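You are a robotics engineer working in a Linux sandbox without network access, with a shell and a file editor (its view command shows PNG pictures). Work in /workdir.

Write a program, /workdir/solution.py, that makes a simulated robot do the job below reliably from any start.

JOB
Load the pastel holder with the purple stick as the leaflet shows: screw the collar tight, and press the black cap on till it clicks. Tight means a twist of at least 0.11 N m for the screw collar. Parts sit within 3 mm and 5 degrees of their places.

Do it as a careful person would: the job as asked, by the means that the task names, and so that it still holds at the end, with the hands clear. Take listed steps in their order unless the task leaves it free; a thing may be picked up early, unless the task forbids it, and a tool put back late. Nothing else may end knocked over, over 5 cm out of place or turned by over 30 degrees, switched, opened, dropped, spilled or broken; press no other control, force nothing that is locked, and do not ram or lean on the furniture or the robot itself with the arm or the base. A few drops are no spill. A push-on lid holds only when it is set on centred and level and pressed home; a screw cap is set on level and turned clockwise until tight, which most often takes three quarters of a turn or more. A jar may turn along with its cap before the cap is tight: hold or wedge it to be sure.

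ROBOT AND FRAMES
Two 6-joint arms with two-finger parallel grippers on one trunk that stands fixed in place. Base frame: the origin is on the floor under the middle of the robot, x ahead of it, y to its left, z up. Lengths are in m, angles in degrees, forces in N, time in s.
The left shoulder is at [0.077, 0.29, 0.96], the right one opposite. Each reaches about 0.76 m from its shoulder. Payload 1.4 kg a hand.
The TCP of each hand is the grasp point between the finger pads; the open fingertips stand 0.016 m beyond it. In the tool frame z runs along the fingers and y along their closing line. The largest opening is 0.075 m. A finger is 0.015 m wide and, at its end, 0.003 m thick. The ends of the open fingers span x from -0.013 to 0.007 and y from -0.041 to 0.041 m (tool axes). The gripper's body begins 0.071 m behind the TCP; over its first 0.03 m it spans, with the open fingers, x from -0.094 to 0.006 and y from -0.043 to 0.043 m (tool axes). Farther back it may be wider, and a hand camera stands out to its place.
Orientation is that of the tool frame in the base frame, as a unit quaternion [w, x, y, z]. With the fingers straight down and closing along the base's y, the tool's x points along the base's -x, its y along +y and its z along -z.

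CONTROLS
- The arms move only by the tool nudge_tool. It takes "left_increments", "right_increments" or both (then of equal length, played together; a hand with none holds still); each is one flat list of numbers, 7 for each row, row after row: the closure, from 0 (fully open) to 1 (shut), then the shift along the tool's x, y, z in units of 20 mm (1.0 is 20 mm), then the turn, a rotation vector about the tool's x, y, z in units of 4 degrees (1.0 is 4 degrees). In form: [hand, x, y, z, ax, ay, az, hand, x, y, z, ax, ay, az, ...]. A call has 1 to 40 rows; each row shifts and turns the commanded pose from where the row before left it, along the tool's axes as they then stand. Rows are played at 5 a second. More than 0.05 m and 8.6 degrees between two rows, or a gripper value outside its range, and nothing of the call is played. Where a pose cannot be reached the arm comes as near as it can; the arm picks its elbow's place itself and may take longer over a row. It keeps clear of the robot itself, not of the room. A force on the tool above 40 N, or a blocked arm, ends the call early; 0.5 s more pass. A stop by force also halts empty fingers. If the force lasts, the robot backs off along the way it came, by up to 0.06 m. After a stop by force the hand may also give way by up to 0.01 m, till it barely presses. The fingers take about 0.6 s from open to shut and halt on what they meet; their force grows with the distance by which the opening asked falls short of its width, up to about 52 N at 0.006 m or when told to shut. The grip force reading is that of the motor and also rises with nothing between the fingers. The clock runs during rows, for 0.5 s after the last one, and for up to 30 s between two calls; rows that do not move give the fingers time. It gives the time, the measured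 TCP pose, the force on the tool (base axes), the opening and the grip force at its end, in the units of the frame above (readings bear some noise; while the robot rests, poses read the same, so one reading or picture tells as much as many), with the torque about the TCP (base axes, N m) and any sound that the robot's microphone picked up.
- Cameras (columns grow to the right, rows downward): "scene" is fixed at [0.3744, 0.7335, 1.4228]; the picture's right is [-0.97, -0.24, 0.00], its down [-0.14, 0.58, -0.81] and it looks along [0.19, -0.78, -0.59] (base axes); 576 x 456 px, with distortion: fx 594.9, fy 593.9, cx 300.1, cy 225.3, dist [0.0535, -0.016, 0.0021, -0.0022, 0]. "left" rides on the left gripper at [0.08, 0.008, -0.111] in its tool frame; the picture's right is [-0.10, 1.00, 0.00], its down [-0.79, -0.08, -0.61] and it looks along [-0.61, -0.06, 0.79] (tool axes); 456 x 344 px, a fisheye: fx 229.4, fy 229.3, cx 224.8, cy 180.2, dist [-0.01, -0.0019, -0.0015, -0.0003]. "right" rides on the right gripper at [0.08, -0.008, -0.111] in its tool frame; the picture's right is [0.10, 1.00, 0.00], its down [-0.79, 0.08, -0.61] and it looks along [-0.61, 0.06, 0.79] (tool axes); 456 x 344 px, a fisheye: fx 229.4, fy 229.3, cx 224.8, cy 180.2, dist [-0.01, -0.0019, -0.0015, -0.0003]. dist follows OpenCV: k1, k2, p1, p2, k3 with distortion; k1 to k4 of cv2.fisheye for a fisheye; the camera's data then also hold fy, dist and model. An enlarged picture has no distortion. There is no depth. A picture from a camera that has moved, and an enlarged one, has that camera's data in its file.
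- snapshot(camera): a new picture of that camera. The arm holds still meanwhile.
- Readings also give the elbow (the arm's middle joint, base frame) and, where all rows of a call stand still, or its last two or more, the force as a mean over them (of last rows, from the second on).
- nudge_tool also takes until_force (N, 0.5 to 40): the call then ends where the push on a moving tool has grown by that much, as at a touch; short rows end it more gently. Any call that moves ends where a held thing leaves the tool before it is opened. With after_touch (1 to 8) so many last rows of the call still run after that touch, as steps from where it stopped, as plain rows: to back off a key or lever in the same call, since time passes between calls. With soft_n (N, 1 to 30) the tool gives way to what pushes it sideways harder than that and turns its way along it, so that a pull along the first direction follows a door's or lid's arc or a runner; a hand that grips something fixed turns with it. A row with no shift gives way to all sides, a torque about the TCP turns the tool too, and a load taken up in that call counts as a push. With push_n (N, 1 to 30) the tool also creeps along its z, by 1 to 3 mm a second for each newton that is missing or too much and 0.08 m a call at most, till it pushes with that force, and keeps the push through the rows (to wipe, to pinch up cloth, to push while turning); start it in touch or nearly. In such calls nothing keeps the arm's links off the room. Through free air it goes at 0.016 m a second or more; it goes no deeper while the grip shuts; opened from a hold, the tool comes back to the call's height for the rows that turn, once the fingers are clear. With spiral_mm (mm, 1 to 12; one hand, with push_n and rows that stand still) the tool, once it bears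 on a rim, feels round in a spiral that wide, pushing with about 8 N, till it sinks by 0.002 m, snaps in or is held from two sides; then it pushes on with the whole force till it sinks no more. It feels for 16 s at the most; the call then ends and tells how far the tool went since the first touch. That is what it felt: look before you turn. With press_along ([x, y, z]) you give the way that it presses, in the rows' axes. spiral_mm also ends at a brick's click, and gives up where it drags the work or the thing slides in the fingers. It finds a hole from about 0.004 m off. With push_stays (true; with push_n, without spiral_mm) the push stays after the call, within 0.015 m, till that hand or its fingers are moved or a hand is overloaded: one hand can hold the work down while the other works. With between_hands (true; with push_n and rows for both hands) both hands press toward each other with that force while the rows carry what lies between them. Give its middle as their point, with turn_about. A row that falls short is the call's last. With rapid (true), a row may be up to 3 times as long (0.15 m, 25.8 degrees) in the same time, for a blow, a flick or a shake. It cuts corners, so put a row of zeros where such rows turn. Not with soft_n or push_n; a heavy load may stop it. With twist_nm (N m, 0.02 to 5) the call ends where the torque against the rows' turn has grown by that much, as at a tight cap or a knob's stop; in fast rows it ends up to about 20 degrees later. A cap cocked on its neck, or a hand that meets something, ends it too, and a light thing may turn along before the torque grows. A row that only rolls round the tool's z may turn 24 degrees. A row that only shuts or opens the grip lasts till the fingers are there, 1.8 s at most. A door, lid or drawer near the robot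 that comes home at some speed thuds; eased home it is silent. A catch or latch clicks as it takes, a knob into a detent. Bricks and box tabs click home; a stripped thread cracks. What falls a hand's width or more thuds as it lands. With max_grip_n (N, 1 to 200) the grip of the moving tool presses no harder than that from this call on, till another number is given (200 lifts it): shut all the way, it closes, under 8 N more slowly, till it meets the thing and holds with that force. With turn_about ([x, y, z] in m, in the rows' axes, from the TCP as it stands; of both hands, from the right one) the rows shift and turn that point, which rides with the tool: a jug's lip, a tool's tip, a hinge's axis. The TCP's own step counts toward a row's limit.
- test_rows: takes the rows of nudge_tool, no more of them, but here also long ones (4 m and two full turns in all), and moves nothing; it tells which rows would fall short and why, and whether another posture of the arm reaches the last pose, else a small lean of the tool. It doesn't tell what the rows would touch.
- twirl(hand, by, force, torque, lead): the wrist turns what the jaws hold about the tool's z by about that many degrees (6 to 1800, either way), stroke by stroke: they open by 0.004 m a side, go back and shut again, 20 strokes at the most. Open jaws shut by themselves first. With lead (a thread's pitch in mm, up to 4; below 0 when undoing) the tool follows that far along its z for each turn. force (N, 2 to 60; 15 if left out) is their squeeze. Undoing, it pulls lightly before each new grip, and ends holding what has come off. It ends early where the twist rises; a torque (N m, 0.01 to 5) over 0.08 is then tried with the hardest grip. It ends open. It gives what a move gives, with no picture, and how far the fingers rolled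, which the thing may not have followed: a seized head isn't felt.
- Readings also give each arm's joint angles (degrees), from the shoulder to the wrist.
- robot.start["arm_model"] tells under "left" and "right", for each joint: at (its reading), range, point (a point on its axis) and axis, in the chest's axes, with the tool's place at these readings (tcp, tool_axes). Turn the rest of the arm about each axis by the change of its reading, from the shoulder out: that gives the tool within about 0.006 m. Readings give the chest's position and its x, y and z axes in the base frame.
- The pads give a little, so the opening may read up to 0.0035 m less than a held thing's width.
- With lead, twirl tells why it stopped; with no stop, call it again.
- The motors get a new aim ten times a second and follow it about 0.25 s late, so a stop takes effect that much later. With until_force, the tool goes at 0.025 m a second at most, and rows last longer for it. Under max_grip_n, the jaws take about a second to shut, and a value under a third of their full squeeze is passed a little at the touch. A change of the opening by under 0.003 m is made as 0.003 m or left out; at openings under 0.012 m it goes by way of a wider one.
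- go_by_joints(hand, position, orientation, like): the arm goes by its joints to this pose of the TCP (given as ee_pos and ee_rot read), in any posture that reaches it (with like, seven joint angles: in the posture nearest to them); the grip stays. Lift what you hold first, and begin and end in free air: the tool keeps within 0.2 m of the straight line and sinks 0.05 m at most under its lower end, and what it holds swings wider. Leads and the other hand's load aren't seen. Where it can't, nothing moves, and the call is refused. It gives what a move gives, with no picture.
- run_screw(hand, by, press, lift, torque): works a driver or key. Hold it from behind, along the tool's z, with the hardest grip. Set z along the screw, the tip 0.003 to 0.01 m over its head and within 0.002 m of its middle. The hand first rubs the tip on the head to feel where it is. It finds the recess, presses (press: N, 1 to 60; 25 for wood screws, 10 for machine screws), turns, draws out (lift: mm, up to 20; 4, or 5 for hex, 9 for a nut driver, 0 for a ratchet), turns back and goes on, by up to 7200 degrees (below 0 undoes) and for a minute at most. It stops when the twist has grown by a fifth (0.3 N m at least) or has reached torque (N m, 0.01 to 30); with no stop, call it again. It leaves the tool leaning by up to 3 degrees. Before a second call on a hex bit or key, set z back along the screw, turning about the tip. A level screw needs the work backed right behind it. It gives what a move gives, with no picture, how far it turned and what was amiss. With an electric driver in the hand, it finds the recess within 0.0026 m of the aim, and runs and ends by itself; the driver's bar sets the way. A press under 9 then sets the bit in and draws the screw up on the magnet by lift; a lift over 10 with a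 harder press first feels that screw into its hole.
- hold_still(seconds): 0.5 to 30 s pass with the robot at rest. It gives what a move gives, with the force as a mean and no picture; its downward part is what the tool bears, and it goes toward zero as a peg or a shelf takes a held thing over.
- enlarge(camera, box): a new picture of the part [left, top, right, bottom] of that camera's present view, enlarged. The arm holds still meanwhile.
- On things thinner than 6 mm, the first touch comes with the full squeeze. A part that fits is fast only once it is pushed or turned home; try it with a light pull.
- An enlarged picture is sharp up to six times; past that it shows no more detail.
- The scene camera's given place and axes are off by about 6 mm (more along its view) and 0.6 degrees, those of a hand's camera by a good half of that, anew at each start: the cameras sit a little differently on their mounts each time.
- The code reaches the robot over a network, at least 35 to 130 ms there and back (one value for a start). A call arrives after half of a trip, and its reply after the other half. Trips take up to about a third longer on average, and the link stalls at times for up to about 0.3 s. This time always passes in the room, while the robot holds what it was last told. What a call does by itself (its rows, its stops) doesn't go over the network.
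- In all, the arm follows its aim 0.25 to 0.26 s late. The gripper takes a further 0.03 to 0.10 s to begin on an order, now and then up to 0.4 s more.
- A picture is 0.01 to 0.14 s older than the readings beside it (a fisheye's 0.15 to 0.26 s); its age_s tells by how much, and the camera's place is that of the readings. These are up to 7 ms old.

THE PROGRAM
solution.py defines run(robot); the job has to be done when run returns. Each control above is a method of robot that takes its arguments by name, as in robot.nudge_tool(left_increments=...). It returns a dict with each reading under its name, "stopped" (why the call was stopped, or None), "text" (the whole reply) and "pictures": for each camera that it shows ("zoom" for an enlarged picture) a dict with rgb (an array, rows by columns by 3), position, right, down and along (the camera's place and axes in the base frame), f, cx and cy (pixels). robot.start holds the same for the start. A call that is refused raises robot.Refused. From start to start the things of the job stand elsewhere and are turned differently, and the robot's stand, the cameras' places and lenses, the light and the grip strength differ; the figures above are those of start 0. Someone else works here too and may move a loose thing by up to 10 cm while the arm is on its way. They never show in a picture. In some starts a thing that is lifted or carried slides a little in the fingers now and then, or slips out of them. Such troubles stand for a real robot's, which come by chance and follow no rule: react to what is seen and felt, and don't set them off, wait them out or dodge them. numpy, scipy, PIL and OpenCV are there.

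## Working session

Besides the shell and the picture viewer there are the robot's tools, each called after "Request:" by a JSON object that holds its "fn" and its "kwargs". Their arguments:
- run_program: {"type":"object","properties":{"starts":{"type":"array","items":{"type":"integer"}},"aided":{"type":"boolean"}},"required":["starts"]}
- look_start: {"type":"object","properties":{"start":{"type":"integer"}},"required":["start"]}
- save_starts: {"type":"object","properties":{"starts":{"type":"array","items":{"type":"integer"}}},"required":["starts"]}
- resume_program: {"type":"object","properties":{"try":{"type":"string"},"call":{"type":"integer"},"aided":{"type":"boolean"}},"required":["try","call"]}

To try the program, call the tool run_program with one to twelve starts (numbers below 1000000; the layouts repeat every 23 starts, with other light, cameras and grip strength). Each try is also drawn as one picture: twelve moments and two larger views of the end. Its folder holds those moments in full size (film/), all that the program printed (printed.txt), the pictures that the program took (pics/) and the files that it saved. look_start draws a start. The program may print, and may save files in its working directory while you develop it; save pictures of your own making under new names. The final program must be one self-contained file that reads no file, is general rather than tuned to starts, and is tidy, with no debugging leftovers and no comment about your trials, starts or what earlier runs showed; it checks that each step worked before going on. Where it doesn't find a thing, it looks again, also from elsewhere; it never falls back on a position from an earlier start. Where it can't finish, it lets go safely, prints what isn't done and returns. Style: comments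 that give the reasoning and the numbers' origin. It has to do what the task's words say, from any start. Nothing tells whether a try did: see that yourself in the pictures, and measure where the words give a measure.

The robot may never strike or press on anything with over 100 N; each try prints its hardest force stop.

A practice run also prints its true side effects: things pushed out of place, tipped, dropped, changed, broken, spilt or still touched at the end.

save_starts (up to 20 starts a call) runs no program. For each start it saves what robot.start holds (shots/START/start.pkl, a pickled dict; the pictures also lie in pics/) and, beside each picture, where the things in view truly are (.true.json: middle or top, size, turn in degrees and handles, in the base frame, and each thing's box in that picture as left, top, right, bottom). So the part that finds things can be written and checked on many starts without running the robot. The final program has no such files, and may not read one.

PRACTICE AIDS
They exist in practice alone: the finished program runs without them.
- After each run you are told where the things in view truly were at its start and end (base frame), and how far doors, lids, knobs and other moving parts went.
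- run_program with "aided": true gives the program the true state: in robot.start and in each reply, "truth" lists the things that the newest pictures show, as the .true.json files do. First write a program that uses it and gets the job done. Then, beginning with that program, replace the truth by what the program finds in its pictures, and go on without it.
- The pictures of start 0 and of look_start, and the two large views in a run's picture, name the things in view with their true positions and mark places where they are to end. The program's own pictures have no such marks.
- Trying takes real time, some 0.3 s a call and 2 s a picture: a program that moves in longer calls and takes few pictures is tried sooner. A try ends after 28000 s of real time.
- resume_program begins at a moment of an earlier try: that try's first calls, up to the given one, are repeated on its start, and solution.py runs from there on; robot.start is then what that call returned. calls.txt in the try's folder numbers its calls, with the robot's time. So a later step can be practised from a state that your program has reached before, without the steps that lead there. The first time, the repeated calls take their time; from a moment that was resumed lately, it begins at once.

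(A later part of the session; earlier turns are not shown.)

```bash
cd /workdir && cat src/d_arm.py
```

```text
# ---------------------------------------------------------------- cameras and arms

class Errors:
    """A linear Kalman filter for the errors of a camera's place and of the arm that carries it."""

    def __init__(self, mean, sd):
        self.x, self.cov = np.array(mean, float), np.diag(np.square(sd))

    def learn(self, B, noise, found, info):
        """found: the twist from the predicted to the fitted camera; info: what the edges gave."""
        S = B @ self.cov @ B.T + noise
        gain = self.cov @ B.T @ np.linalg.inv(S)
        self.x = self.x + gain @ found
        self.cov = self.cov - gain @ (S - np.linalg.inv(np.linalg.inv(S) + info)) @ gain.T


JOINTS = [0, 1, 3, 4, 5, 6]  # of the seven listed angles, the third never moves
MID_POSTURE = np.array([30, 35, 75, 45, 90, 0]) * DEG
OPEN = 0.075


class Arm:
    """Kinematics, calibration and motion of one arm. Poses are true ones unless called 'read'."""

    def __init__(self, rig, hand):
        self.rig, self.hand = rig, hand
        start = rig.reply
        model = start['arm_model'][hand]
        chest = pose(Rotation.from_matrix(np.array(start['chest axes']).T).as_matrix(), start['chest position'])
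        self.zero = np.radians(model['at'])[JOINTS]
        self.axes = unit(np.array(model['axis'])[JOINTS]) @ chest[:3, :3].T
        self.points = apply(chest, np.array(model['point'])[JOINTS])
        self.limits = np.radians(model['range'])[JOINTS]
        self.home = chest @ pose(Rotation.from_matrix(np.array(model['tool_axes']).T).as_matrix(), model['tcp'])
        self.base = self.points[0]
        self.side = np.sign(self.base[1])
        # Columns: per joint an offset, a gain, a bow, a sag under load and a backlash; then the
        # base's place and lean, the two long links' lengths and the camera's mount.
        self.errors = Errors(
            np.r_[np.zeros(18), np.array([0, 0, 0.15, 1, 0.5, 0]) * DEG,
                  np.array([0.2, 0.1, 0.03, 0.03, 0.09, 0.07]) * DEG, np.zeros(13)],
            np.r_[[2 * DEG] * 6, [0.015] * 6, [0.01] * 6, np.array([0.01, 0.2, 0.3, 0.7, 0.7, 0.3]) * DEG,
                  [0.03 * DEG] * 6, [15 * MM] * 3, [1 * DEG] * 2, [2 * MM] * 2,
                  2.5 * MM, 2.5 * MM, 5.5 * MM, [0.3 * DEG] * 3])
        self.command = self.read_pose()
        self.closure = float(np.clip(1 - self.opening / OPEN, 0, 1))
        self.sense = np.zeros(6)  # the way each joint last moved
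        self.drag = np.array([0.3, 1.2, 0.9, 0.8, 0.55, 0.55]) * DEG  # the lag of a moving joint
        self.miss = np.zeros(6)  # how far the last fine strokes ended from their aim

    def reading(self, name):
        return self.rig.reply[f'{self.hand}_{name}']

    @property
    def opening(self):
        return self.reading('opening')

    def read_pose(self):
        w, x, y, z = self.reading('ee_rot')
        return pose(Rotation.from_quat([x, y, z, w]).as_matrix(), self.reading('ee_pos'))

    def read_joints(self):
        """The angles, refined by the tool's position, which is read five times as finely."""
        q = np.radians(self.reading('joint angles'))[JOINTS]
        T, J, _ = self.forward(q)
        miss = twist_between(T, self.read_pose())
        W = np.r_[[1 / (0.1 * MM)] * 3, [1 / (0.05 * DEG)] * 3]
        A = J * W[:, None]
        return q + np.linalg.solve(A.T @ A + np.eye(6) / (0.05 * DEG) ** 2, A.T @ (W * miss))

    def forward(self, q):
        """The read pose at these angles, its Jacobian and a point on each joint's axis."""
        R, p = np.eye(3), np.zeros(3)
        axes, points = np.empty((6, 3)), np.empty((6, 3))
        for j in range(6):
            axes[j], points[j] = R @ self.axes[j], R @ self.points[j] + p
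            R = R @ rot(self.axes[j] * (q[j] - self.zero[j]))
            p = points[j] - R @ self.points[j]
        T = pose(R, p) @ self.home
        return T, np.vstack([np.cross(axes, T[:3, 3] - points).T, axes.T]), points

    def error_rates(self, q, sense):
        """The tool's twist per unit of each of the arm's errors."""
        T, J, points = self.forward(q)
        # Weights (N) of upper arm, forearm, wrist and hand, at their middles: only their ratios matter.
        loads = [(15, (points[1] + points[2]) / 2, 1), (10, (points[2] + points[3]) / 2, 2),
                 (5, points[4], 3), (8, T[:3, 3] - 0.11 * T[:3, 2], 5)]
        moment = np.array([sum(w * np.cross(UP, at - points[j]) @ J[3:, j] for w, at, last in loads if last >= j)
                           for j in range(6)])
        off = q - MID_POSTURE
        lean = [np.r_[np.cross(e, T[:3, 3] - self.base), e] for e in np.eye(3)[:2]]
        links = [np.r_[unit(points[j + 1] - points[j]), 0, 0, 0] for j in (1, 2)]
        return np.hstack([J, J * off, J * off ** 2, J * moment, -J * sense, np.eye(6)[:, :3],
                          np.array(lean + links).T])

    def error(self, q, sense):
        return self.error_rates(q, sense) @ self.errors.x[:-6]

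    def tool(self):
        """Where the tool truly is."""
        return twisted(self.read_pose(), self.error(self.read_joints(), self.sense))

    def solve(self, read, seed):
        """Joint angles for a read pose, or None."""
        q = np.array(seed, float)
        weight = np.array([1, 1, 1, 0.2, 0.2, 0.2])
        for _ in range(25):
            T, J, _ = self.forward(q)
            miss = twist_between(T, read) * weight
            if norm(miss) < 0.02 * MM:
                return q
            J = J * weight[:, None]
            step = J.T @ np.linalg.solve(J @ J.T + 1e-5 * np.eye(6), miss)
            q = np.clip(q + step * min(1, 0.5 / np.abs(step).max()), *self.limits.T)
        return None

    def postures(self, reads):
        """Joint angles for many read poses (n x 4 x 4) at once, in closed form; NaN where too far.

        The first joint turns a plane that holds the wrist's middle; three joints bend in that plane.
        """
        up = self.axes[0] * np.sign(self.axes[0][2])
        out = unit(flat(self.points[5] - self.base))
        frame = np.array([out, np.cross(up, out), up])
        wrist_home = self.points[4] + self.axes[4] * ((self.points[5] - self.points[4]) @ self.axes[4])
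        reads = np.concatenate([reads, [self.home]])
        wrist = (reads[:, :3, :3] @ apply(inverse(self.home), wrist_home) + reads[:, :3, 3] - self.base) @ frame.T
        yaw = np.arctan2(wrist[:, 1], wrist[:, 0])
        R = Rotation.from_rotvec(-yaw[:, None] * UP).as_matrix() @ frame @ reads[:, :3, :3]
        pitch, swivel = np.arctan2(R[:, 2, 2], R[:, 0, 2]), np.arcsin(np.clip(R[:, 1, 2], -1, 1))
        hinge = np.cos(pitch)[:, None] * R[:, 2] - np.sin(pitch)[:, None] * R[:, 0]
        roll = -np.arctan2(hinge[:, 1], hinge[:, 0])
        shoulder, elbow, knuckle = ((self.points[1:4] - self.base) @ frame.T) @ [1, 0, 1j]  # in the plane
        wrist = np.hypot(wrist[:, 0], wrist[:, 1]) + 1j * wrist[:, 2]
        span = wrist - np.exp(1j * (pitch - pitch[-1])) * (wrist[-1] - knuckle) - shoulder
        upper, fore, far = abs(elbow - shoulder), abs(knuckle - elbow), np.abs(span)
        with np.errstate(invalid='ignore'):
            lift = np.angle(span) + np.arccos((far ** 2 + upper ** 2 - fore ** 2) / (2 * far * upper))
            drop = np.angle(span) - np.arccos((far ** 2 + fore ** 2 - upper ** 2) / (2 * far * fore))
        q = np.stack([yaw, lift, drop - lift, pitch - drop, swivel, roll], 1)
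        z = self.home[:3, 2]
        ways = np.array([up, -frame[1], -frame[1], -frame[1], np.cross(z, frame[1]), z])
        q = self.zero + (q[:-1] - q[-1]) * np.sign((ways * self.axes).sum(1))
        middle = self.limits.mean(1)
        return middle + (q - middle + np.pi) % (2 * np.pi) - np.pi

    def strain(self, poses):
        """0 for an easy posture, 1 at 5 degrees from a joint's stop or at a nearly straight elbow."""
        q = self.postures(poses)
        room = np.minimum(q - self.limits[:, 0], self.limits[:, 1] - q) / DEG
        room[:, 2] = np.minimum(room[:, 2], (q[:, 2] / DEG - 25) / 1.5)
        room[:, 4] -= 10  # the wrist locks where this joint nears its stops
        return np.nan_to_num((np.maximum(25 - room.min(1), 0) / 20) ** 2, nan=np.inf)

    def joints_for(self, T, seed=None, sense=None):
        """Joint angles that truly put the tool at T, or None."""
        sense = self.sense if sense is None else sense
        if seed is None:
            seed = self.postures(T[None])[0]
            if np.isnan(seed).any():
                return None
        for _ in range(2):
            if seed is None:
                return None
            seed = self.solve(twisted(T, -self.error(seed, sense)), seed)
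        return seed

    def place_camera(self, view):
        """Corrects a picture of this hand's camera by what is known of the errors."""
        read, tool = self.read_pose(), self.tool()
        mount = self.errors.x[-6:]
        view.T = tool @ inverse(read) @ view.given @ pose(rot(mount[3:]), mount[:3])
        arm = self.error_rates(self.read_joints(), self.sense)
        arm[:3] += np.cross(arm[3:].T, view.eye - tool[:3, 3]).T
        view.rates = np.hstack([arm, block_diag(view.T[:3, :3], view.T[:3, :3])])

    def play(self, reads, **options):
        """Commands these read poses, one a row."""
        for first in range(0, len(reads), 40):
            rows = []
            for T in reads[first:first + 40]:
                step = inverse(self.command) @ T
                rows += [self.closure, *(step[:3, 3] / 0.02), *(rotvec(step[:3, :3]) / (4 * DEG))]
                self.command = T
            self.rig.call('nudge_tool', **{f'{self.hand}_increments': [float(v) for v in rows]}, **options)
            if self.rig.reply['stopped']:
                break
        return self.rig.reply

    def play_joints(self, path, **options):
        """Commands these joint angles, with rows between where a step would be too long."""
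        reads, last = [], self.command
        for q in path:
            T = self.forward(np.clip(q, *self.limits.T))[0]
            reads += between(last, T, 0.045, 8 * DEG)
            last = T
        return self.play(reads, **options)

    def follow(self, path, settle=True):
        """Takes the joints along the path, each led by the lag that its friction causes.

        At the end the lead is taken back, so that friction holds every joint where it is.
        """
        path = np.array([self.read_joints(), *path])
        ahead = np.minimum(np.arange(len(path) - 1) + 4, len(path) - 1)
        travel = path[ahead] - path[np.maximum(ahead - 4, 0)]
        ways = np.where(np.abs(travel) > 0.1 * DEG, np.sign(travel), 0)
        for way in ways:
            self.sense = np.where(way, way, self.sense)
        commands = list(path[1:] + ways * self.drag)
        return self.play_joints(commands + (commands[-1:] + [path[-1]] * 2 if settle else []))

    def line(self, *targets, step=0.012, turn=4 * DEG):
        """Joint angles along straight lines through the targets."""
        last, q, path = self.tool(), self.read_joints(), []
        sense = self.sense
        for target in targets:
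            end = self.joints_for(target, q)
            if end is not None:
                sense = np.where(np.abs(end - q) > 0.1 * DEG, np.sign(end - q), sense)
            for T in between(last, target, step, turn):
                q = self.joints_for(T, q, sense)
                if q is None:
                    raise Trouble(f'the {self.hand} arm cannot reach {T[:3, 3].round(3)}')
                path.append(q)
            last = target
        return path

    def move(self, *targets, **pace):
        return self.follow(self.line(*targets, **pace))

    def arrive(self, target, tip, within=0.5 * MM, tries=4):
        """Stops with the tip (a point in the tool frame) finely where the target pose has it.

        Small steps end in stick-slip jumps of millimetres, but a stroke of all joints repeats to
        half a millimetre: so the same stroke from above is made again, with its miss taken off.
        """
        q = self.joints_for(target)
        if q is None:
            raise Trouble(f'the {self.hand} arm cannot reach {target[:3, 3].round(3)}')
        way = np.where(self.forward(q)[1][2] > 0, -1.0, 1.0)
        way[[0, 4, 5]] = 1.0
        stroke = way * np.array([1.0, 1.5, 1.5, 1.5, 1.5, 1.5]) * DEG
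        for attempt in range(tries):
            q = self.joints_for(twisted(target, -self.miss), q, way)
            back = q - stroke - way * self.drag
            lifted = np.r_[self.read_joints()[0], back[1:4], self.read_joints()[4:]]
            self.play_joints([lifted, back, back] + [q - stroke * s + way * self.drag for s in (0.75, 0.5, 0.25, 0, 0, 0)]
                             + [q] * 2)
            self.sense = way
            miss = twist_between(target, self.tool())
            off = apply(self.tool(), tip) - apply(target, tip)
            if norm(off * [1, 1, 0.4]) < within:
                break
            self.miss = self.miss + miss * (1.0 if norm(off) > 1.5 * MM else 0.5)
        return off

    def grip(self, opening, force=None, rows=3):
        self.closure = float(np.clip(1 - opening / OPEN, 0, 1))
        self.play([self.command] * rows, **({'max_grip_n': force} if force else {}))

    def solids(self):
        """The hand and the forearm, where they are."""
        points = self.forward(self.read_joints())[2]
        forearm = pose(swing(UP, points[3] - points[2]), points[2])
        return hand_solids(self.opening, self.tool()) + [Thing(FOREARM, forearm)]


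def between(A, B, step, turn):
    """Poses on the straight way from A (left out) to B."""
    twist = twist_between(A, B)
    count = max(1, int(np.ceil(max(norm(twist[:3]) / step, norm(twist[3:]) / turn))))
    return [twisted(A, twist * k / count) for k in range(1, count + 1)]


class Rig:
    """The robot's two arms and three cameras."""

    def __init__(self, robot):
        self.robot, self.reply = robot, robot.start
        self.arms = {hand: Arm(self, hand) for hand in ('left', 'right')}
        self.scene_errors = Errors(np.zeros(6), [10 * MM] * 3 + [0.6 * DEG] * 3)
        self.lenses = {name: View(picture) for name, picture in robot.start['pictures'].items()}
        self.mounts = {hand: inverse(arm.read_pose()) @ self.lenses[hand].given for hand, arm in self.arms.items()}
        self.board = None

    def call(self, name, **arguments):
        self.reply = getattr(self.robot, name)(**arguments)

    def errors(self, camera):
        return self.arms[camera].errors if camera in self.arms else self.scene_errors

    def place(self, camera, view):
        if camera in self.arms:
            self.arms[camera].place_camera(view)
            view.noise = spread(0.25 * MM, 0.05 * DEG)
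        else:
            view.T, view.rates = twisted(view.given, self.scene_errors.x), np.eye(6)
            view.noise = spread(0.02 * MM, 0.002 * DEG)
        view.camera = camera
        view.cov = view.rates @ self.errors(camera).cov @ view.rates.T + view.noise
        view.screens = [s for arm in self.arms.values() for s in arm.solids() if s.gap(view.eye) > 5 * MM]
        return view

    def lens(self, camera):
        """The camera as it stands now, without a new picture."""
        view = self.lenses[camera]
        if camera in self.arms:
            view.given = self.arms[camera].read_pose() @ self.mounts[camera]
        return self.place(camera, view)

    def look(self, camera):
        return self.place(camera, View(self.robot.snapshot(camera=camera)['pictures'][camera]))

    def look_at(self, camera, point, width):
        """An enlarged picture, that wide (m) at the point, but at most six times enlarged."""
        lens = self.lens(camera)
        half = min(max(width / 2 * lens.focal[0] / norm(point - lens.eye), 38), 160)
        middle = np.clip(lens.project(point), half, lens.size - half)
        frame = [int(round(v)) for v in (*(middle - half), *(middle + half))]
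        return self.place(camera, View(self.robot.enlarge(camera=camera, box=frame)['pictures']['zoom']))

    def calibrate(self, view, things=()):
        """Learns the camera's errors from the board's outline in this picture."""
        predicted = view.T.copy()
        doubt = np.sqrt(np.trace(view.cov[3:, 3:]) + np.trace(view.cov[:3, :3]) / 0.3 ** 2) * view.focal[0]
        reaches = np.geomspace(np.clip(2 * doubt, 4, 40), 3, 4)
        info, count = locate_camera(view, lambda eye: board_edges(self.board, eye), wood_step, reaches, things)
        if count >= 25:
            self.errors(view.camera).learn(view.rates, view.noise, twist_between(predicted, view.T), info)
            view.cov = np.linalg.inv(np.linalg.inv(view.cov) + info)
        else:
            view.T = predicted
        return count

    def calibrate_mount(self, hand):
        """Learns where the camera sits on its hand from the open fingers' outlines."""
        arm = self.arms[hand]
        tool = arm.tool()
        view = self.look_at(hand, tool[:3, 3] - 0.006 * tool[:3, 2], 0.125)
        rates, noise = view.rates.copy(), spread(0.2 * MM, 0.02 * DEG)
        rates[:, :-6] = 0
        view.cov = rates @ arm.errors.cov @ rates.T + noise
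        predicted = view.T.copy()
        info, count = locate_camera(view, lambda eye: finger_edges(tool, arm.opening), dark_step,
                                    (40, 20, 10, 5, 3), screened=False)
        if count >= 30:
            arm.errors.learn(rates, noise, twist_between(predicted, view.T), info)
        return count
```

```bash
cd /workdir && cat src/c_vision.py src/e_plan.py
```

```text
# ---------------------------------------------------------------- pictures

class View:
    """One picture, with the best knowledge of where its camera was."""

    def __init__(self, picture):
        self.rgb = np.asarray(picture['rgb'], np.float32)
        u, _, v = np.linalg.svd(np.array([picture['right'], picture['down'], picture['along']], float).T)
        self.given = pose(u @ v, picture['position'])
        self.T = self.given.copy()
        self.cov = spread(1 * MM, 0.2 * DEG)
        self.focal = np.array([picture['f'], picture.get('fy', picture['f'])], float)
        self.centre = np.array([picture['cx'], picture['cy']], float) - 0.5  # pixels' middles are at halves
        self.model, self.dist = picture.get('model'), picture.get('dist')
        self.size = np.array(self.rgb.shape[1::-1])
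        self.smooth = cv2.GaussianBlur(self.rgb, (0, 0), 0.7 if self.model else 1.0)
        self.screens = []

    @property
    def eye(self):
        return self.T[:3, 3]

    def project(self, points):
        X = (np.asarray(points, float) - self.eye) @ self.T[:3, :3]
        k = self.dist
        if self.model == 'fisheye':
            r = np.hypot(X[..., 0], X[..., 1]) + 1e-12
            t = np.arctan2(r, X[..., 2])
            n = X[..., :2] * (t * np.polyval([k[3], k[2], k[1], k[0], 1], t * t) / r)[..., None]
        else:
            n = X[..., :2] / np.maximum(X[..., 2:], 1e-3)
            if self.model:
                x, y = n[..., 0], n[..., 1]
                r2 = np.minimum(x * x + y * y, 1.0)
                gain = np.polyval([k[4], k[1], k[0], 1], r2)
                n = np.stack([x * gain + 2 * k[2] * x * y + k[3] * (r2 + 2 * x * x),
                              y * gain + k[2] * (r2 + 2 * y * y) + 2 * k[3] * x * y], -1)
        return n * self.focal + self.centre

    def slopes(self, points):
        """Pixels per metre along each base axis, for each point."""
        uv = self.project(points)
        return uv, np.stack([(self.project(points + 1e-5 * e) - uv) / 1e-5 for e in np.eye(3)], -1)

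    def inside(self, uv, margin=2):
        return ((uv > margin) & (uv < self.size - 1 - margin)).all(-1)

    def sees(self, points, others=()):
        seen = self.inside(self.project(points))
        for thing in (*self.screens, *others):
            seen &= ~thing.hides(points, self.eye)
        return seen

    def sample(self, uv, image=None):
        uv = np.asarray(uv, np.float32)
        return cv2.remap(self.smooth if image is None else image, uv[..., 0], uv[..., 1],
                         cv2.INTER_LINEAR, borderMode=cv2.BORDER_REPLICATE)


def any_step(inner, outer):
    """Strength of any change of colour, as a share of the brightness there."""
    return np.linalg.norm(inner - outer, axis=-1) / (np.linalg.norm(inner + outer, axis=-1) / 2 + 60)


def wood_step(inner, outer):
    """Strength of a change from the board (more red than green) to the mat (more green than red)."""
    return ((inner[..., 0] - inner[..., 1]) - (outer[..., 0] - outer[..., 1])) / 60


def dark_step(inner, outer):
    """Strength of a change from a black finger to anything brighter."""
    return (outer - inner).sum(-1) / 400 * (inner.sum(-1) < 330)


class Outline:
    """Model edges in one view, each with the picture's edge strength across it."""

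    def __init__(self, view, points, tangents, reach, step=any_step, outward=None):
        self.view, self.points = view, points
        uv, slopes = view.slopes(points)
        along = unit(np.einsum('nij,nj->ni', slopes, tangents))
        across = along[:, ::-1] * [1, -1]
        if outward is not None:
            across *= np.sign(np.einsum('ni,nij,nj->n', across, slopes, outward))[:, None]
        self.uv, self.across = uv, across
        self.pull = np.einsum('ni,nij->nj', across, slopes)
        self.offsets = np.arange(-np.ceil(reach), np.ceil(reach) + 0.1, 0.5)
        wide = np.arange(self.offsets[0] - 3, self.offsets[-1] + 3.1, 0.5)
        line = uv[:, None] + wide[:, None] * across[:, None]
        colour = sum(view.sample(line + s * along[:, None]) for s in (-1.5, 0, 1.5)) / 3
        self.strength = np.maximum(step(colour[:, 4:-8], colour[:, 8:-4]), 0) * view.inside(line[:, 6:-6])
        if step is wood_step:
            inner, outer = colour[:, :-12], colour[:, 12:]
            self.strength *= ((inner[..., 0] > 1.06 * inner[..., 1]) & (outer[..., 1] > 1.02 * outer[..., 0])
                              & (outer.sum(-1) > 90))
        g = self.strength
        self.peaks = np.zeros(g.shape, bool)
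        self.peaks[:, 1:-1] = (g[:, 1:-1] > g[:, :-2]) & (g[:, 1:-1] >= g[:, 2:]) & (g[:, 1:-1] > 0.025)

    def match(self, expected, sigma):
        """For each point the likeliest edge near its expected offset: (offset, weight)."""
        merit = self.peaks * np.minimum(self.strength / 0.12, 1) ** 0.7 * (1 + np.minimum(self.strength, 1))
        merit = merit / (1 + ((self.offsets - expected[:, None]) / sigma) ** 2) ** 2
        rows, best = np.arange(len(merit)), np.clip(merit.argmax(1), 1, merit.shape[1] - 2)
        a, b, c = (self.strength[rows, best + k] for k in (-1, 0, 1))
        fine = np.clip(0.5 * (a - c) / np.minimum(a - 2 * b + c, -1e-9), -0.5, 0.5)
        return self.offsets[best] + 0.5 * fine, np.minimum(merit[rows, best], 1)

    def rates(self, about):
        """Pixels across each edge per unit of a twist about that point."""
        return np.hstack([self.pull, np.cross(self.points - about, self.pull)])


def solve_edges(outlines, rates, residual0, prior_info, sigmas, noise=0.7):
    """The step x that lays the outlines on the pictures' edges; rates give pixels per unit of x.

    Returns the step, the information that the edges gave and each outline's share of matches.
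    """
    x = np.zeros(len(residual0))
    for sigma in sigmas:
        info, pull, shares = np.zeros_like(prior_info), np.zeros(len(x)), []
        for outline, J in zip(outlines, rates):
            offset, weight = outline.match(J @ x, sigma)
            scale = weight / max(noise, sigma / 2) ** 2
            info += J.T @ (J * scale[:, None])
            pull += J.T @ (scale * offset)
            shares.append(weight)
        x = np.linalg.solve(info + prior_info, pull - prior_info @ residual0)
    return x, info, shares


def board_edges(board, eye):
    """The board's outline against the mat: the foot of the sides that face the eye, else the top."""
    points, outward = [], []
    local_eye = apply(inverse(board), eye)
    for out in ([1, 0, 0], [-1, 0, 0], [0, 1, 0], [0, -1, 0]):
        out = np.array(out, float)
        middle, run = out * np.r_[BOARD_HALF, 0], np.abs(np.cross(out, UP)) * np.r_[BOARD_HALF, 0]
        if (local_eye - middle) @ out > 0:
            middle[2] = TABLE_Z - BOARD_Z
        count = int(norm(run) / (4 * MM))
        points.append(middle + np.linspace(-0.97, 0.97, count)[:, None] * run)
        outward.append(np.tile(out, (count, 1)))
    outward = np.vstack(outward) @ board[:3, :3].T
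    return apply(board, np.vstack(points)), np.cross(outward, UP), outward


def finger_edges(T, opening):
    """The fingers' outlines as their own camera sees them (mm, measured from its pictures)."""
    lines = [((7, 1.9, 12), (7, 5.4, -8), (0, 1, 0), 14), ((7, 6.7, -14), (7, 17.7, -40), (0, 1, 0), 14),
             ((7, 0.3, 13.2), (7, 1.3, 13.2), (0, 0, 1), 4), ((-11.5, 0, 11), (-33.2, 0, -20), (0, -1, 0), 14)]
    points, tangents, outward = [], [], []
    for side in (1, -1):
        for a, b, out, count in lines:
            a, b = (np.array([p[0] * MM, side * (p[1] * MM + opening / 2), p[2] * MM]) for p in (a, b))
            points.append(np.linspace(a, b, count))
            tangents.append(np.tile(unit(b - a), (count, 1)))
            outward.append(np.tile(np.multiply(out, [1, side, 1]), (count, 1)))
    return apply(T, np.vstack(points)), np.vstack(tangents) @ T[:3, :3].T, np.vstack(outward) @ T[:3, :3].T


def locate_camera(view, edges, step, reaches, things=(), screened=True):
    """Corrects view.T so that the known edges fit. Returns (information, number of matches)."""
    prior, prior_info = view.T.copy(), np.linalg.inv(view.cov)
    for reach in reaches:
        points, tangents, outward = edges(view.eye)
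        seen = view.sees(points, things) if screened else view.inside(view.project(points))
        if seen.sum() < 10:
            return np.zeros((6, 6)), 0
        outline = Outline(view, points[seen], tangents[seen], reach, step, outward[seen])
        x, info, weights = solve_edges([outline], [-outline.rates(view.eye)], twist_between(prior, view.T),
                                       prior_info, np.geomspace(reach, max(reach / 4, 1), 5))
        view.T = twisted(view.T, x)
    return info, int((weights[0] > 0.3).sum())


def shown_edges(view, thing, others):
    """The points on the thing's edges that this view shows, with their tangents."""
    points, tangents = thing.shape.edges(apply(inverse(thing.T), view.eye))
    points, tangents = apply(thing.T, points), tangents @ thing.T[:3, :3].T
    seen = view.sees(points, (thing, *(t for t in others if t is not thing)))
    return points[seen], tangents[seen]


class EdgeMaps:
    """A view's edge strength in eight directions, at 0.4 mm a pixel, to slide outlines over."""

    def __init__(self, view, point, reach):
        self.view = view
        self.scale = min(norm(point - view.eye) / view.focal[0] / (0.4 * MM), 1.0)
        self.reach = int(reach / norm(point - view.eye) * view.focal[0] * self.scale) + 1
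        small = cv2.GaussianBlur(cv2.resize(view.rgb, None, fx=self.scale, fy=self.scale,
                                            interpolation=cv2.INTER_AREA), (0, 0), 0.7)
        gx, gy = (cv2.Sobel(small, -1, *d) / 4 / (np.linalg.norm(small, axis=2, keepdims=True) + 60)
                  for d in ((1, 0), (0, 1)))
        g = [np.linalg.norm(np.cos(a) * gx + np.sin(a) * gy, axis=2) for a in np.arange(8) * np.pi / 8]
        self.maps = []
        for k in range(8):
            edge = np.maximum(g[k] - g[k - 4] - 0.01, 0).astype(np.float32)
            edge = cv2.GaussianBlur(edge / (edge + 0.06), (0, 0), 0.8)
            self.maps.append(np.pad(edge - cv2.blur(edge, (15, 15)), self.reach + 1))

    def scores(self, points, tangents):
        """The mean strength under these edges for each shift within reach."""
        uv, slopes = self.view.slopes(points)
        along = np.einsum('nij,nj->ni', slopes, tangents)
        kinds = np.round(np.arctan2(along[:, 0], -along[:, 1]) / (np.pi / 8)).astype(int) % 8
        side = 2 * self.reach + 1
        total = np.zeros((side, side), np.float32)
        for (u, v), k in zip(np.floor((uv + 0.5) * self.scale).astype(int), kinds):
            total += self.maps[k][v + 1:v + 1 + side, u + 1:u + 1 + side]
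        return total / max(len(points), 30)

    def best(self, points, tangents):
        """The best score and its shift in the view's pixels; of like scores the nearer wins."""
        steps = np.arange(-self.reach, self.reach + 1)
        scores = self.scores(points, tangents) * (1 - 0.2 * (steps ** 2 + steps[:, None] ** 2) / self.reach ** 2)
        v, u = np.unravel_index(scores.argmax(), scores.shape)
        return float(scores[v, u]), steps[[u, v]] / self.scale


def fit_things(views, things, covs, reach, others=()):
    """Moves the things (and, within their covariance, the cameras) till their edges fit in all views.

    They are first slid as a whole within reach (m). Returns for each thing its share of matched edge
    points, and the covariance of all the things' twists.
    """
    movers = [*things, *views]
    priors = [m.T.copy() for m in movers]
    prior_info = np.linalg.inv(block_diag(*covs, *[v.cov for v in views]))

    def sightings():
        for j, view in enumerate(views):
            for i, thing in enumerate(things):
                points, tangents = shown_edges(view, thing, (*things, *others))
                if len(points) >= 12:
                    yield i, j, points, tangents

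    def spread_out(i, j, rates):
        J = np.zeros((len(rates(views[j].eye)), len(movers), 6))
        J[:, i], J[:, len(things) + j] = rates(things[i].at), -rates(views[j].eye)
        return J.reshape(len(J), -1)

    def take(step):
        for m, twist in zip(movers, step.reshape(-1, 6)):
            m.T = twisted(m.T, twist)

    if reach:
        maps = [EdgeMaps(view, things[0].at, reach) for view in views]
        info, pull = prior_info.copy(), np.zeros(len(prior_info))
        for i, j, points, tangents in sightings():
            score, shift = maps[j].best(points, tangents)
            middle, slopes = points.mean(0), views[j].slopes(points.mean(0))[1]
            J = spread_out(i, j, lambda about: np.hstack([slopes, np.cross(middle - about, slopes)]))
            weight = (maps[j].scale * score / 0.3) ** 2
            info, pull = info + weight * J.T @ J, pull + weight * J.T @ shift
        take(np.linalg.solve(info, pull))
    for near in (1.5 * MM, 1.0 * MM, 0.7 * MM, 0.5 * MM, 0.4 * MM):
        outlines, rates, owners = [], [], []
        for i, j, points, tangents in sightings():
            pixels = max(near * views[j].focal[0] / norm(things[i].at - views[j].eye), 2.0)
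            outlines.append(Outline(views[j], points, tangents, pixels))
            rates.append(spread_out(i, j, outlines[-1].rates))
            owners.append(i)
        if not outlines:
            return np.zeros(len(things)), block_diag(*covs)
        wide = max(outline.offsets[-1] for outline in outlines)
        residual = np.concatenate([twist_between(p, m.T) for p, m in zip(priors, movers)])
        step, info, weights = solve_edges(outlines, rates, residual, prior_info,
                                          np.geomspace(wide / 1.5, max(wide / 4, 1.2), 5), noise=1.5)
        take(step)
    shares = [np.concatenate([[0.0]] + [w for w, i in zip(weights, owners) if i == k]).mean()
              for k in range(len(things))]
    return np.array(shares), np.linalg.inv(info + prior_info)[:6 * len(things), :6 * len(things)]


# ---------------------------------------------------------------- planning

# How high on each part it is held (m from its middle): the fingers must stay clear of what it goes into.
HOLD_HEIGHT = {COLLET: 0.008, STICK: 0.016, COLLAR: -0.002, CAP: 0.004}
PAD = 0.008       # the part's axis passes this far beyond the TCP, half way to the fingertips
SPARE = 0.018     # the fingers come with this much more opening than the part is wide
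LEANS = np.radians(np.arange(-135, 136, 7.5))
SPINS = np.radians(np.arange(0, 360, 10))


def grasp_pose(shape, lean, spin=0.0):
    """The tool in the part's frame."""
    return pose(tool_axes(spin, lean), HOLD_HEIGHT[shape] * UP) @ pose(np.eye(3), -PAD * UP)


GRASPS = {shape: np.array([[grasp_pose(shape, lean, spin) for spin in SPINS] for lean in LEANS])
          for shape in HOLD_HEIGHT}


def way_out(T):
    """The way off a part: between back along the fingers and straight up."""
    return unit(1.5 * UP - T[..., :3, 2])


def pose_costs(arm, poses, opening, obstacles, ways, least=2 * MM):
    """The cost of each tool pose, by the arm's strain and the hand's clearance there and on its ways out."""
    costs = np.zeros(len(poses))
    stations = [poses.copy() for _ in range(3)]
    for station, distance in zip(stations, (0, 0.02, 0.04)):
        station[:, :3, 3] += distance * ways
        costs = np.maximum(costs, arm.strain(station))
    solids = hand_solids(opening)
    tips, rest = solids[:2], solids[2:]
    for station, share in zip(stations, (1, 0, 0)):
        for group, needed, ample in ((rest, 6 * MM, 16 * MM), (tips, least, least + 4 * MM)):
            costs[costs > 1] = np.inf
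            live = np.isfinite(costs)
            if live.any():
                gaps = clearance(station[live], group, obstacles)
                costs[live] += np.where(gaps < needed, np.inf, share * 0.3 * np.maximum(ample - gaps, 0) / (ample - needed))
    return costs


def grasp_costs(arm, part, obstacles, upward=False):
    """The cost of each grasp (by lean and spin) on the part where it is."""
    poses = (part.T @ GRASPS[part.shape]).reshape(-1, 4, 4)
    ways = UP if upward else way_out(poses)
    costs = pose_costs(arm, poses, 2 * part.shape.radius + SPARE, obstacles, ways)
    # A tilted closing line drags the part along its support; a steady wrist is easier on the eye.
    costs += (poses[:, 2, 1] / np.sin(35 * DEG)) ** 2 + 0.1 * (1 - poses[:, :3, 1] @ np.cross(UP, unit(flat(part.at - arm.base))))
    return costs.reshape(len(LEANS), len(SPINS))


def route(arm, goal, solids, obstacles):
    """Joint angles on a clear way to the goal: both ends are raised by the shoulder as far as needed."""
    start, end = arm.read_joints(), arm.joints_for(goal)
    if end is None:
        raise Trouble(f'the {arm.hand} arm cannot reach {goal[:3, 3].round(3)}')
    back = np.eye(6)[1] * np.sign(arm.forward(start)[1][2, 1])
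    pace = np.array([3.5, 3.5, 4, 6, 6, 7]) * DEG
    best = None
    for first, second in sorted(np.ndindex(5, 5), key=sum):
        corners = [start, start + back * first * 7 * DEG, end + back * second * 7 * DEG, end]
        path = [q for a, b in zip(corners, corners[1:])
                for q in np.linspace(a, b, 1 + int(np.ceil(np.abs((b - a) / pace).max())))[1:]]
        fine = np.array([start, *path])
        fine = np.stack([fine[:-1], (fine[:-1] + fine[1:]) / 2], 1).reshape(-1, 6)
        gaps = clearance(np.array([twisted(arm.forward(q)[0], arm.error(q, arm.sense)) for q in (*fine, end)]),
                         solids, obstacles)
        # The arm strays by up to 2 cm under way; near its ends the way may be as tight as they are.
        count = np.arange(len(gaps))
        wanted = np.minimum(0.025, np.minimum(gaps[0] + 0.002 * count, gaps[-1] + 0.002 * count[::-1]))
        shortfall = (wanted - gaps).max()
        if best is None or shortfall < best[0] - 0.002:
            best = shortfall, path, gaps.min() - min(gaps[0], gaps[-1], 0.008)
        if shortfall < 0.001:
            break
    if best[2] < -0.001:
        raise Trouble(f'the {arm.hand} arm finds no clear way to {goal[:3, 3].round(3)}')
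    return best[1] or [end]


def viewpoint(arm, point, obstacles, heading, distance, dip):
    """A tool pose whose camera sees the point from about this heading, distance and dip, well clear of all."""
    poses, costs = [], []
    for turn in np.radians(np.arange(-90, 91, 15)):
        for further in (0, 0.03, 0.06, 0.1):
            for steeper in np.radians([-20, -10, 0, 10, 20]):
                for above in np.radians([10, 25]):  # how far above the picture's middle, clear of the fingers
                    sight = np.cos(dip + steeper) * level(heading + turn) - np.sin(dip + steeper) * UP
                    R = tool_axes(heading + turn, 52 * DEG - (dip + steeper) + above)
                    poses.append(pose(R, point - (distance + further) * sight - R @ arm.rig.mounts[arm.hand][:3, 3]))
                    costs.append(abs(turn) + 8 * further + abs(steeper) + 0.3 * above)
    poses = np.array(poses)
    costs = np.array(costs) + np.where(arm.strain(poses) < 0.8, arm.strain(poses), np.inf)
    order = [i for i in np.argsort(costs) if np.isfinite(costs[i])]
    for i in order:
        eye = apply(poses[i], arm.rig.mounts[arm.hand][:3, 3])
        if (clearance(poses[i:i + 1], hand_solids(OPEN), obstacles)[0] > 0.03
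                and not any(o.hides(point[None], eye)[0] for o in obstacles if o.gap(point) > 0.012)):
            return poses[i]
    return None
```

```bash
cd /workdir && cat src/f_job.py dev/dbg.py solution.py; ls runs; tail -5 runs/011_start3/calls.txt
```

```text
# ---------------------------------------------------------------- the job

# Where each part's middle sits on the barrel's axis, from the barrel's middle (the cup is 16 mm deep,
# the collet's floor 3 mm thick, the collar's shoulder bears on the collet, the cap on the shoulder).
SEATS = {COLLET: 0.0505, STICK: 0.067, COLLAR: 0.060, CAP: 0.0865}
GRIP_FORCE = {COLLET: 15, STICK: 12, COLLAR: 20, CAP: 15}


class Job:
    def __init__(self, robot):
        self.rig = Rig(robot)
        self.arms = self.rig.arms
        self.parts = {}   # each part where it was last seen
        self.held = {}    # for an arm, its part in the tool frame

    # ------------------------------------------------------------ the room

    def other(self, arm):
        return self.arms['left' if arm.hand == 'right' else 'right']

    def fixtures(self):
        board = self.rig.board
        return ([Thing(shape, board) for shape in (BOARD, BLOCK, RACK, LEAFLET)]
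                + [standing(STICK, p) for p in apply(board, RACK_STICKS)])

    def things(self, *but):
        return self.fixtures() + [part for shape, part in self.parts.items() if shape not in but]

    def load(self, arm):
        """The hand and what it holds, in the tool frame."""
        return hand_solids(arm.opening) + ([self.held[arm]] if arm in self.held else [])

    def travel(self, arm, goal):
        obstacles = self.things() + self.other(arm).solids()
        arm.follow(route(arm, goal, self.load(arm), obstacles))

    def park(self, arm):
        goal = pose(tool_axes(-0.2 * arm.side, 20 * DEG), arm.base + [0.28, 0.03 * arm.side, 0.04])
        if norm(arm.tool()[:3, 3] - goal[:3, 3]) > 0.03:
            self.travel(arm, goal)

    def sight(self, arm, point, width):
        """An enlarged picture of the point, placed by the board's outline in a whole one."""
        whole = self.rig.look(arm.hand)
        self.rig.calibrate(whole, self.things(BOARD)[1:])
        return self.rig.look_at(arm.hand, point, width)

    # ------------------------------------------------------------ taking

    def seat_of(self, shape):
        barrel = self.parts[BARREL]
        return Thing(shape, shifted(barrel.T, SEATS[shape] * barrel.axis))

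    def plan(self, shape):
        best = np.inf, None
        for arm in self.arms.values():
            take = grasp_costs(arm, self.parts[shape], self.things(shape))
            seat = self.seat_of(shape)
            put = grasp_costs(arm, Thing(shape, shifted(seat.T, 0.01 * UP)), self.fixtures() + [p for s, p in self.parts.items() if s in self.loose and s is not shape], upward=True)
            total = take.min(1) + put.min(1) + 0.1 * np.abs(LEANS - 35 * DEG)
            k = total.argmin()
            if total[k] < best[0]:
                best = total[k], (arm, k, take[k].argmin(), put[k].argmin())
        return best[1]

    def take(self, arm, shape, lean, spin):
        part = self.parts[shape]
        grasp = GRASPS[shape][lean, spin]
        T = part.T @ grasp
        arm.closure = 0.0
        self.travel(arm, shifted(T, 0.045 * way_out(T)))
        view = self.sight(arm, part.at, 0.075)
        view.cov = spread(0.01 * MM, 0.001 * DEG)
        share, _ = fit_things([view], [part], [np.diag(np.r_[4 * MM, 4 * MM, 2 * MM, [1 * DEG] * 3] ** 2)], 0.01, self.things(shape))
        self.note('take', [view], [part], share)
        T = part.T @ grasp
        arm.closure = 1 - (2 * shape.radius + SPARE) / OPEN
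        arm.move(shifted(T, 0.03 * way_out(T)), T, step=0.008)
        self.note('at grasp', twist_between(T, arm.tool()))
        arm.grip(0, GRIP_FORCE[shape], rows=6)
        held = part.moved(inverse(arm.tool()))
        # The pads have centred it and set it square to the closing line.
        self.held[arm] = standing(shape, held.at * [1, 0, 1], held.axis * [1, 0, 1])
        del self.parts[shape]
        arm.move(shifted(arm.tool(), 0.04 * UP))

    # ------------------------------------------------------------ putting

    def gauge(self, arm, stack, reach):
        """Measures the held part and the stack under it in both hands' cameras."""
        tool = arm.tool()
        part = self.held[arm].moved(tool)
        point = (part.at + stack[-1].end(1)) / 2
        views = [self.rig.look_at(a.hand, point, 0.085) for a in (arm, self.other(arm))]
        views[0].cov = spread(0.01 * MM, 0.001 * DEG)
        views[1].cov = views[1].cov + spread(2 * MM, 0.3 * DEG)
        R = block_diag(tool[:3, :3], tool[:3, :3])
        in_hand = R @ np.diag(np.r_[3 * MM, 0.7 * MM, 3 * MM, 1 * DEG, 6 * DEG, 1 * DEG] ** 2) @ R.T
        shares, cov = fit_things(views, [part, *stack], [in_hand] + [spread(3 * MM, 1.5 * DEG)] * len(stack), reach)
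        self.held[arm] = part.moved(inverse(tool))
        self.note('gauge', views, [part, *stack], shares)
        return part

    def hover_pose(self, arm, mouth, axis, gap, near):
        """The tool pose, turned like near, that has the held part that far over the mouth."""
        part = self.held[arm].moved(near)
        T = turned(near, swing(part.axis, axis), part.end(-1))
        return shifted(T, mouth + gap * axis - part.end(-1))

    def align(self, arm, shape, lean, spin, stack):
        near = self.seat_of(shape).T @ GRASPS[shape][lean, spin]
        top = stack[-1]
        T = self.hover_pose(arm, top.end(1), top.axis, 0.014, near)
        self.travel(arm, shifted(T, 0.02 * UP))
        arm.move(T)
        helper = self.other(arm)
        spot = viewpoint(helper, top.end(1), self.things() + arm.solids(),
                         azimuth(T[:3, 2]) - helper.side * 90 * DEG, 0.22, 25 * DEG)
        helper.closure = 0.0
        self.travel(helper, spot)
        for a in (arm, helper):
            self.rig.calibrate(self.rig.look(a.hand), self.things(BOARD)[1:])
        self.gauge(arm, stack, 0.01)
        for attempt in range(4):
            T = self.hover_pose(arm, top.end(1), top.axis, 0.003, near)
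            off = arm.arrive(T, self.held[arm].end(-1))
            part = self.gauge(arm, stack, 0.003)
            miss = part.end(-1) - top.end(1)
            self.note('align', off, miss, angle(part.axis, top.axis))
            if norm(np.cross(miss, top.axis)) < 0.7 * MM:
                break


"""dev harness: concatenates src/*.py, logs calls, checkpoints"""
import glob,pickle,sys,time,os,numpy as np,cv2
import types
def load(src='/workdir/src'):
    m=types.ModuleType('sol'); sys.modules['sol']=m
    code=''.join(open(f).read() for f in sorted(glob.glob(src+'/*.py')))
    open('/tmp/sol_cat_%d.py'%os.getuid(),'w').write(code)
    exec(compile(code,'/tmp/sol_cat_%d.py'%os.getuid(),'exec'),m.__dict__); return m
S=load(); globals().update({k:v for k,v in S.__dict__.items() if not k.startswith('__')})
np.set_printoptions(precision=1,suppress=True,linewidth=220)
class Spy:
    def __init__(s,robot):
        s.r=robot; s.start=robot.start; s.Refused=robot.Refused; s.n=0; s.f=open('log.txt','w'); s.truth=robot.start.get('truth'); s.t0=time.time(); s.pics=[]; s.quiet=False
    def p(s,*a): print(*a,file=s.f); s.f.flush()
    def __getattr__(s,name):
        def f(**kw):
            r=getattr(s.r,name)(**kw); s.n+=1
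            if r.get('truth'): s.truth=r['truth']
            if 't' in r and not s.quiet:
                hs=[h for h in('left','right') if h+'_increments' in kw or kw.get('hand')==h] or ['left','right']
                ex={k:v for k,v in r.items() if not k.startswith(('left_','right_','chest','left joints','right joints')) and k not in('text','t','pictures','truth','stopped')}
                for h in hs: s.p('#%d t%.0f %s%s'%(s.n,r['t'],h[0],'' if name=='nudge_tool' else ' '+name),np.array(r[h+'_ee_pos'])*1e3,'F',np.array(r.get(h+'_mean force',r[h+'_contact_force'])),'M',r[h+'_ft_torque'],'op %.0f/%.0f'%(r[h+'_opening']*1e3,r[h+'_grasp_force']),r['stopped'] or '',ex or '')
            return r
        return f
    def true(s,name):
        return [t for t in s.truth if name in t['name']][0]
def checkpoint(spy,obj,rig,name=None):
    r=rig.robot; rig.robot=None
    pickle.dump((spy.n,obj),open('ck_%s.pkl'%(name or spy.n),'wb')); rig.robot=r; spy.p('CHECKPOINT',name or '',spy.n)
def draw(view,things,scale=1,others=(),color=(0,0,255)):
    im=cv2.resize(view.rgb[...,::-1].astype(np.uint8),None,fx=scale,fy=scale,interpolation=cv2.INTER_CUBIC)
    for t in things:
        P,_=t.shape.edges(apply(inverse(t.T),view.eye)); P=apply(t.T,P)
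        for u in view.project(P[view.sees(P,(*things,*others))]): cv2.circle(im,tuple(int(round(a*4)) for a in (u+.5)*scale-.5),3,color,-1,cv2.LINE_AA,2)
    return im
def aided_start(robot,hands=('left','right')):
    spy=Spy(robot); g=Rig(spy); P=spy.p
    tr={t['name']:t for t in robot.start['truth']}
    c=tr['loading board']['centre']; g.board=pose(np.eye(3),[c[0],c[1],BOARD_Z]); B=apply(g.board,SOCKET)
    for h in hands:
        a=g.arms[h]; hd=azimuth(B-a.base)
        for k,(back,z,dh,lean) in enumerate([(0.2,0.95,-hd,5),(0.15,0.92,0.4,20),(0.12,0.90,-0.3,30)]):
            a.move(pose(tool_axes(hd+dh,lean*DEG),flat(B)-back*level(hd)+z*UP))
            if k==0: P('mount',g.calibrate_mount(h),a.errors.x[-6:-3]*1e3)
            v=g.look(h); T=v.T.copy(); P('cal',g.calibrate(v),twist_between(T,v.T)[:3]*1e3,twist_between(T,v.T)[3:]/DEG*10)
        if h!=hands[-1]: a.move(pose(tool_axes(0,10*DEG),[0.3,0.35*a.side,0.98]))
    return spy,g,tr,B
def show(spy,*names):
    for t in spy.truth:
        if any(n in t['name'] for n in names): spy.p('   TRUE',t['name'],t['centre'],t.get('yaw'),t.get('tilt'))
def wire(view,things,im=None,color=(0,255,255),scale=1):
    if im is None: im=cv2.resize(view.rgb[...,::-1].astype(np.uint8),None,fx=scale,fy=scale,interpolation=cv2.INTER_CUBIC)
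    for t in things:
        if not hasattr(t.shape,'corners'): continue
        C=t.shape.corners; on=np.abs(C@t.shape.planes[:,:3].T+t.shape.planes[:,3])<2e-5
        for i in range(len(C)):
            for j in range(i):
                if (on[i]&on[j]).sum()>=2:
                    u=(view.project(apply(t.T,np.linspace(C[i],C[j],8)))+.5)*scale-.5
                    if np.abs(u).max()<5000: cv2.polylines(im,[np.round(u*4).astype(np.int32)],False,color,1,cv2.LINE_AA,2)
    return im
def gam(im,g=0.55): return (255*(im/255.)**g).astype(np.uint8)
def last(): return sorted(glob.glob('/workdir/runs/*'))[-1]
def true_thing(t,shape):
    # axis from truth yaw/tilt: tilt toward the yaw direction (sign unknown for some)
    ax=np.cos(t['tilt']*DEG)*UP+np.sin(t['tilt']*DEG)*level(t['yaw']*DEG)
    return standing(shape,np.array(t['centre']),ax)
NAMES={BARREL:'holder barrel',COLLET:'collet',STICK:'purple pastel stick',COLLAR:'screw collar',CAP:'holder cap'}
class DevJob(Job):
    k=0
    def note(s,what,*a):
        spy=s.rig.robot
        if a and isinstance(a[0],list) and a[0] and isinstance(a[0][0],View):
            s.k+=1; views,things=a[:2]
            for i,v in enumerate(views): cv2.imwrite('n%03d_%s%d.jpg'%(s.k,what,i),draw(v,things))
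            tr={t['name']:t for t in (spy.truth or [])}
            spy.p('NOTE',s.k,what,*[np.round(np.array(x)*100) for x in a[2:]])
            for t in things:
                u=tr.get(NAMES[t.shape]); spy.p('     ',t.shape.name,t.at*1e3,t.axis*100,'true',u and (u['centre'],u['yaw'],u['tilt']))
        else: spy.p('NOTE',what,*[x*1e3 if isinstance(x,(float,np.ndarray)) else x for x in a])
def aided_job(robot):
    spy=Spy(robot); j=DevJob(spy); g=j.rig
    tr={t['name']:t for t in robot.start['truth']}
    c=tr['loading board']['centre']; g.board=pose(np.eye(3),[c[0],c[1],BOARD_Z]); B=apply(g.board,SOCKET)
    j.parts={s:true_thing(tr[n],s) for s,n in NAMES.items()}; j.loose=[COLLET,STICK,COLLAR,CAP]
    j.parts[BARREL]=standing(BARREL,B+0.0525*UP)
    spy.p('scene',g.calibrate(g.look('scene')))
    for h in ('left','right'):
        a=g.arms[h]; hd=azimuth(B-a.base)
        spy.p('mount',g.calibrate_mount(h),a.errors.x[-6:-3]*1e3)
        for k,(back,z,dh,lean) in enumerate([(0.2,0.95,-hd,5),(0.15,0.92,-0.4*a.side,20),(0.12,0.90,0.2*a.side,35)]):
            j.travel(a,pose(tool_axes(hd+dh,lean*DEG),flat(B)-back*level(hd)+z*UP))
            v=g.look(h); T=v.T.copy(); spy.p('cal',g.calibrate(v),twist_between(T,v.T)[:3]*1e3,twist_between(T,v.T)[3:]/DEG*10)
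        j.park(a)
    return spy,j
def ck(j,name,**extra):
    spy=j.rig.robot; j.rig.robot=None
    class P(pickle.Pickler):
        def persistent_id(s,o):
            for n in SHAPES:
                if o is getattr(S,n): return n
    P(open('/workdir/dev/out/ck_%s.pkl'%name,'wb')).dump((j,extra)); j.rig.robot=spy; spy.p('CHECKPOINT',name,'call',spy.n)
SHAPES=['BARREL','COLLET','STICK','COLLAR','CAP','BOARD','BLOCK','RACK','LEAFLET','FINGER_TIP','FINGER_ROOT','FOREARM']
def unck(robot,name):
    class U(pickle.Unpickler):
        def persistent_load(s,n): return getattr(S,n)
    j,extra=U(open('/workdir/dev/out/ck_%s.pkl'%name,'rb')).load()
    spy=Spy(robot) if robot else None; j.rig.robot=spy
    return spy,j,extra
import sys; sys.path.insert(0,'/workdir/dev')
from dbg import *
def run(robot):
    spy,j=aided_job(robot); P=spy.p; g=j.rig
    stack=[j.parts[BARREL]]
    for shape,depth in ((COLLET,0.014),(STICK,0.02),(COLLAR,0.048)):
        t=time.time(); arm,lean,s1,s2=j.plan(shape); P('PLAN',shape.name,arm.hand,LEANS[lean]/DEG,SPINS[s1]/DEG,SPINS[s2]/DEG,time.time()-t)
        j.park(j.other(arm))
        j.take(arm,shape,lean,s1)
        j.align(arm,shape,lean,s2,stack[-1:])
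        ck(j,'al_'+shape.name[:6])
        T=arm.tool(); tip=j.held[arm].end(-1); p0=apply(T,tip)
        for d in np.linspace(0,depth,1+int(depth/0.007+.5))[1:]:
            arm.move(shifted(T,-d*UP),step=0.003); P('down',d*1e3,(apply(arm.tool(),tip)-p0)*1e3)
            g.look_at(j.other(arm).hand,p0,0.085); show(spy,shape.name,'barrel')
        arm.grip(2*shape.radius+0.012)
        T=arm.tool(); arm.move(shifted(T,0.05*way_out(T)))
        del j.held[arm]; j.parts[shape]=j.seat_of(shape); j.loose.remove(shape); stack.append(j.parts[shape])
        g.look_at(j.other(arm).hand,p0,0.085); show(spy,shape.name,'barrel','board')
    ck(j,'collar_on')
002_start1
004_start1
005_start1
006_start21
006_start3
007_start22
008_start22
008_start8
009_start3
010_start3
011_start3
137 225.9 s nudge_tool
138 226.0 s enlarge
139 227.4 s nudge_tool
140 229.6 s nudge_tool
141 229.7 s enlarge
```

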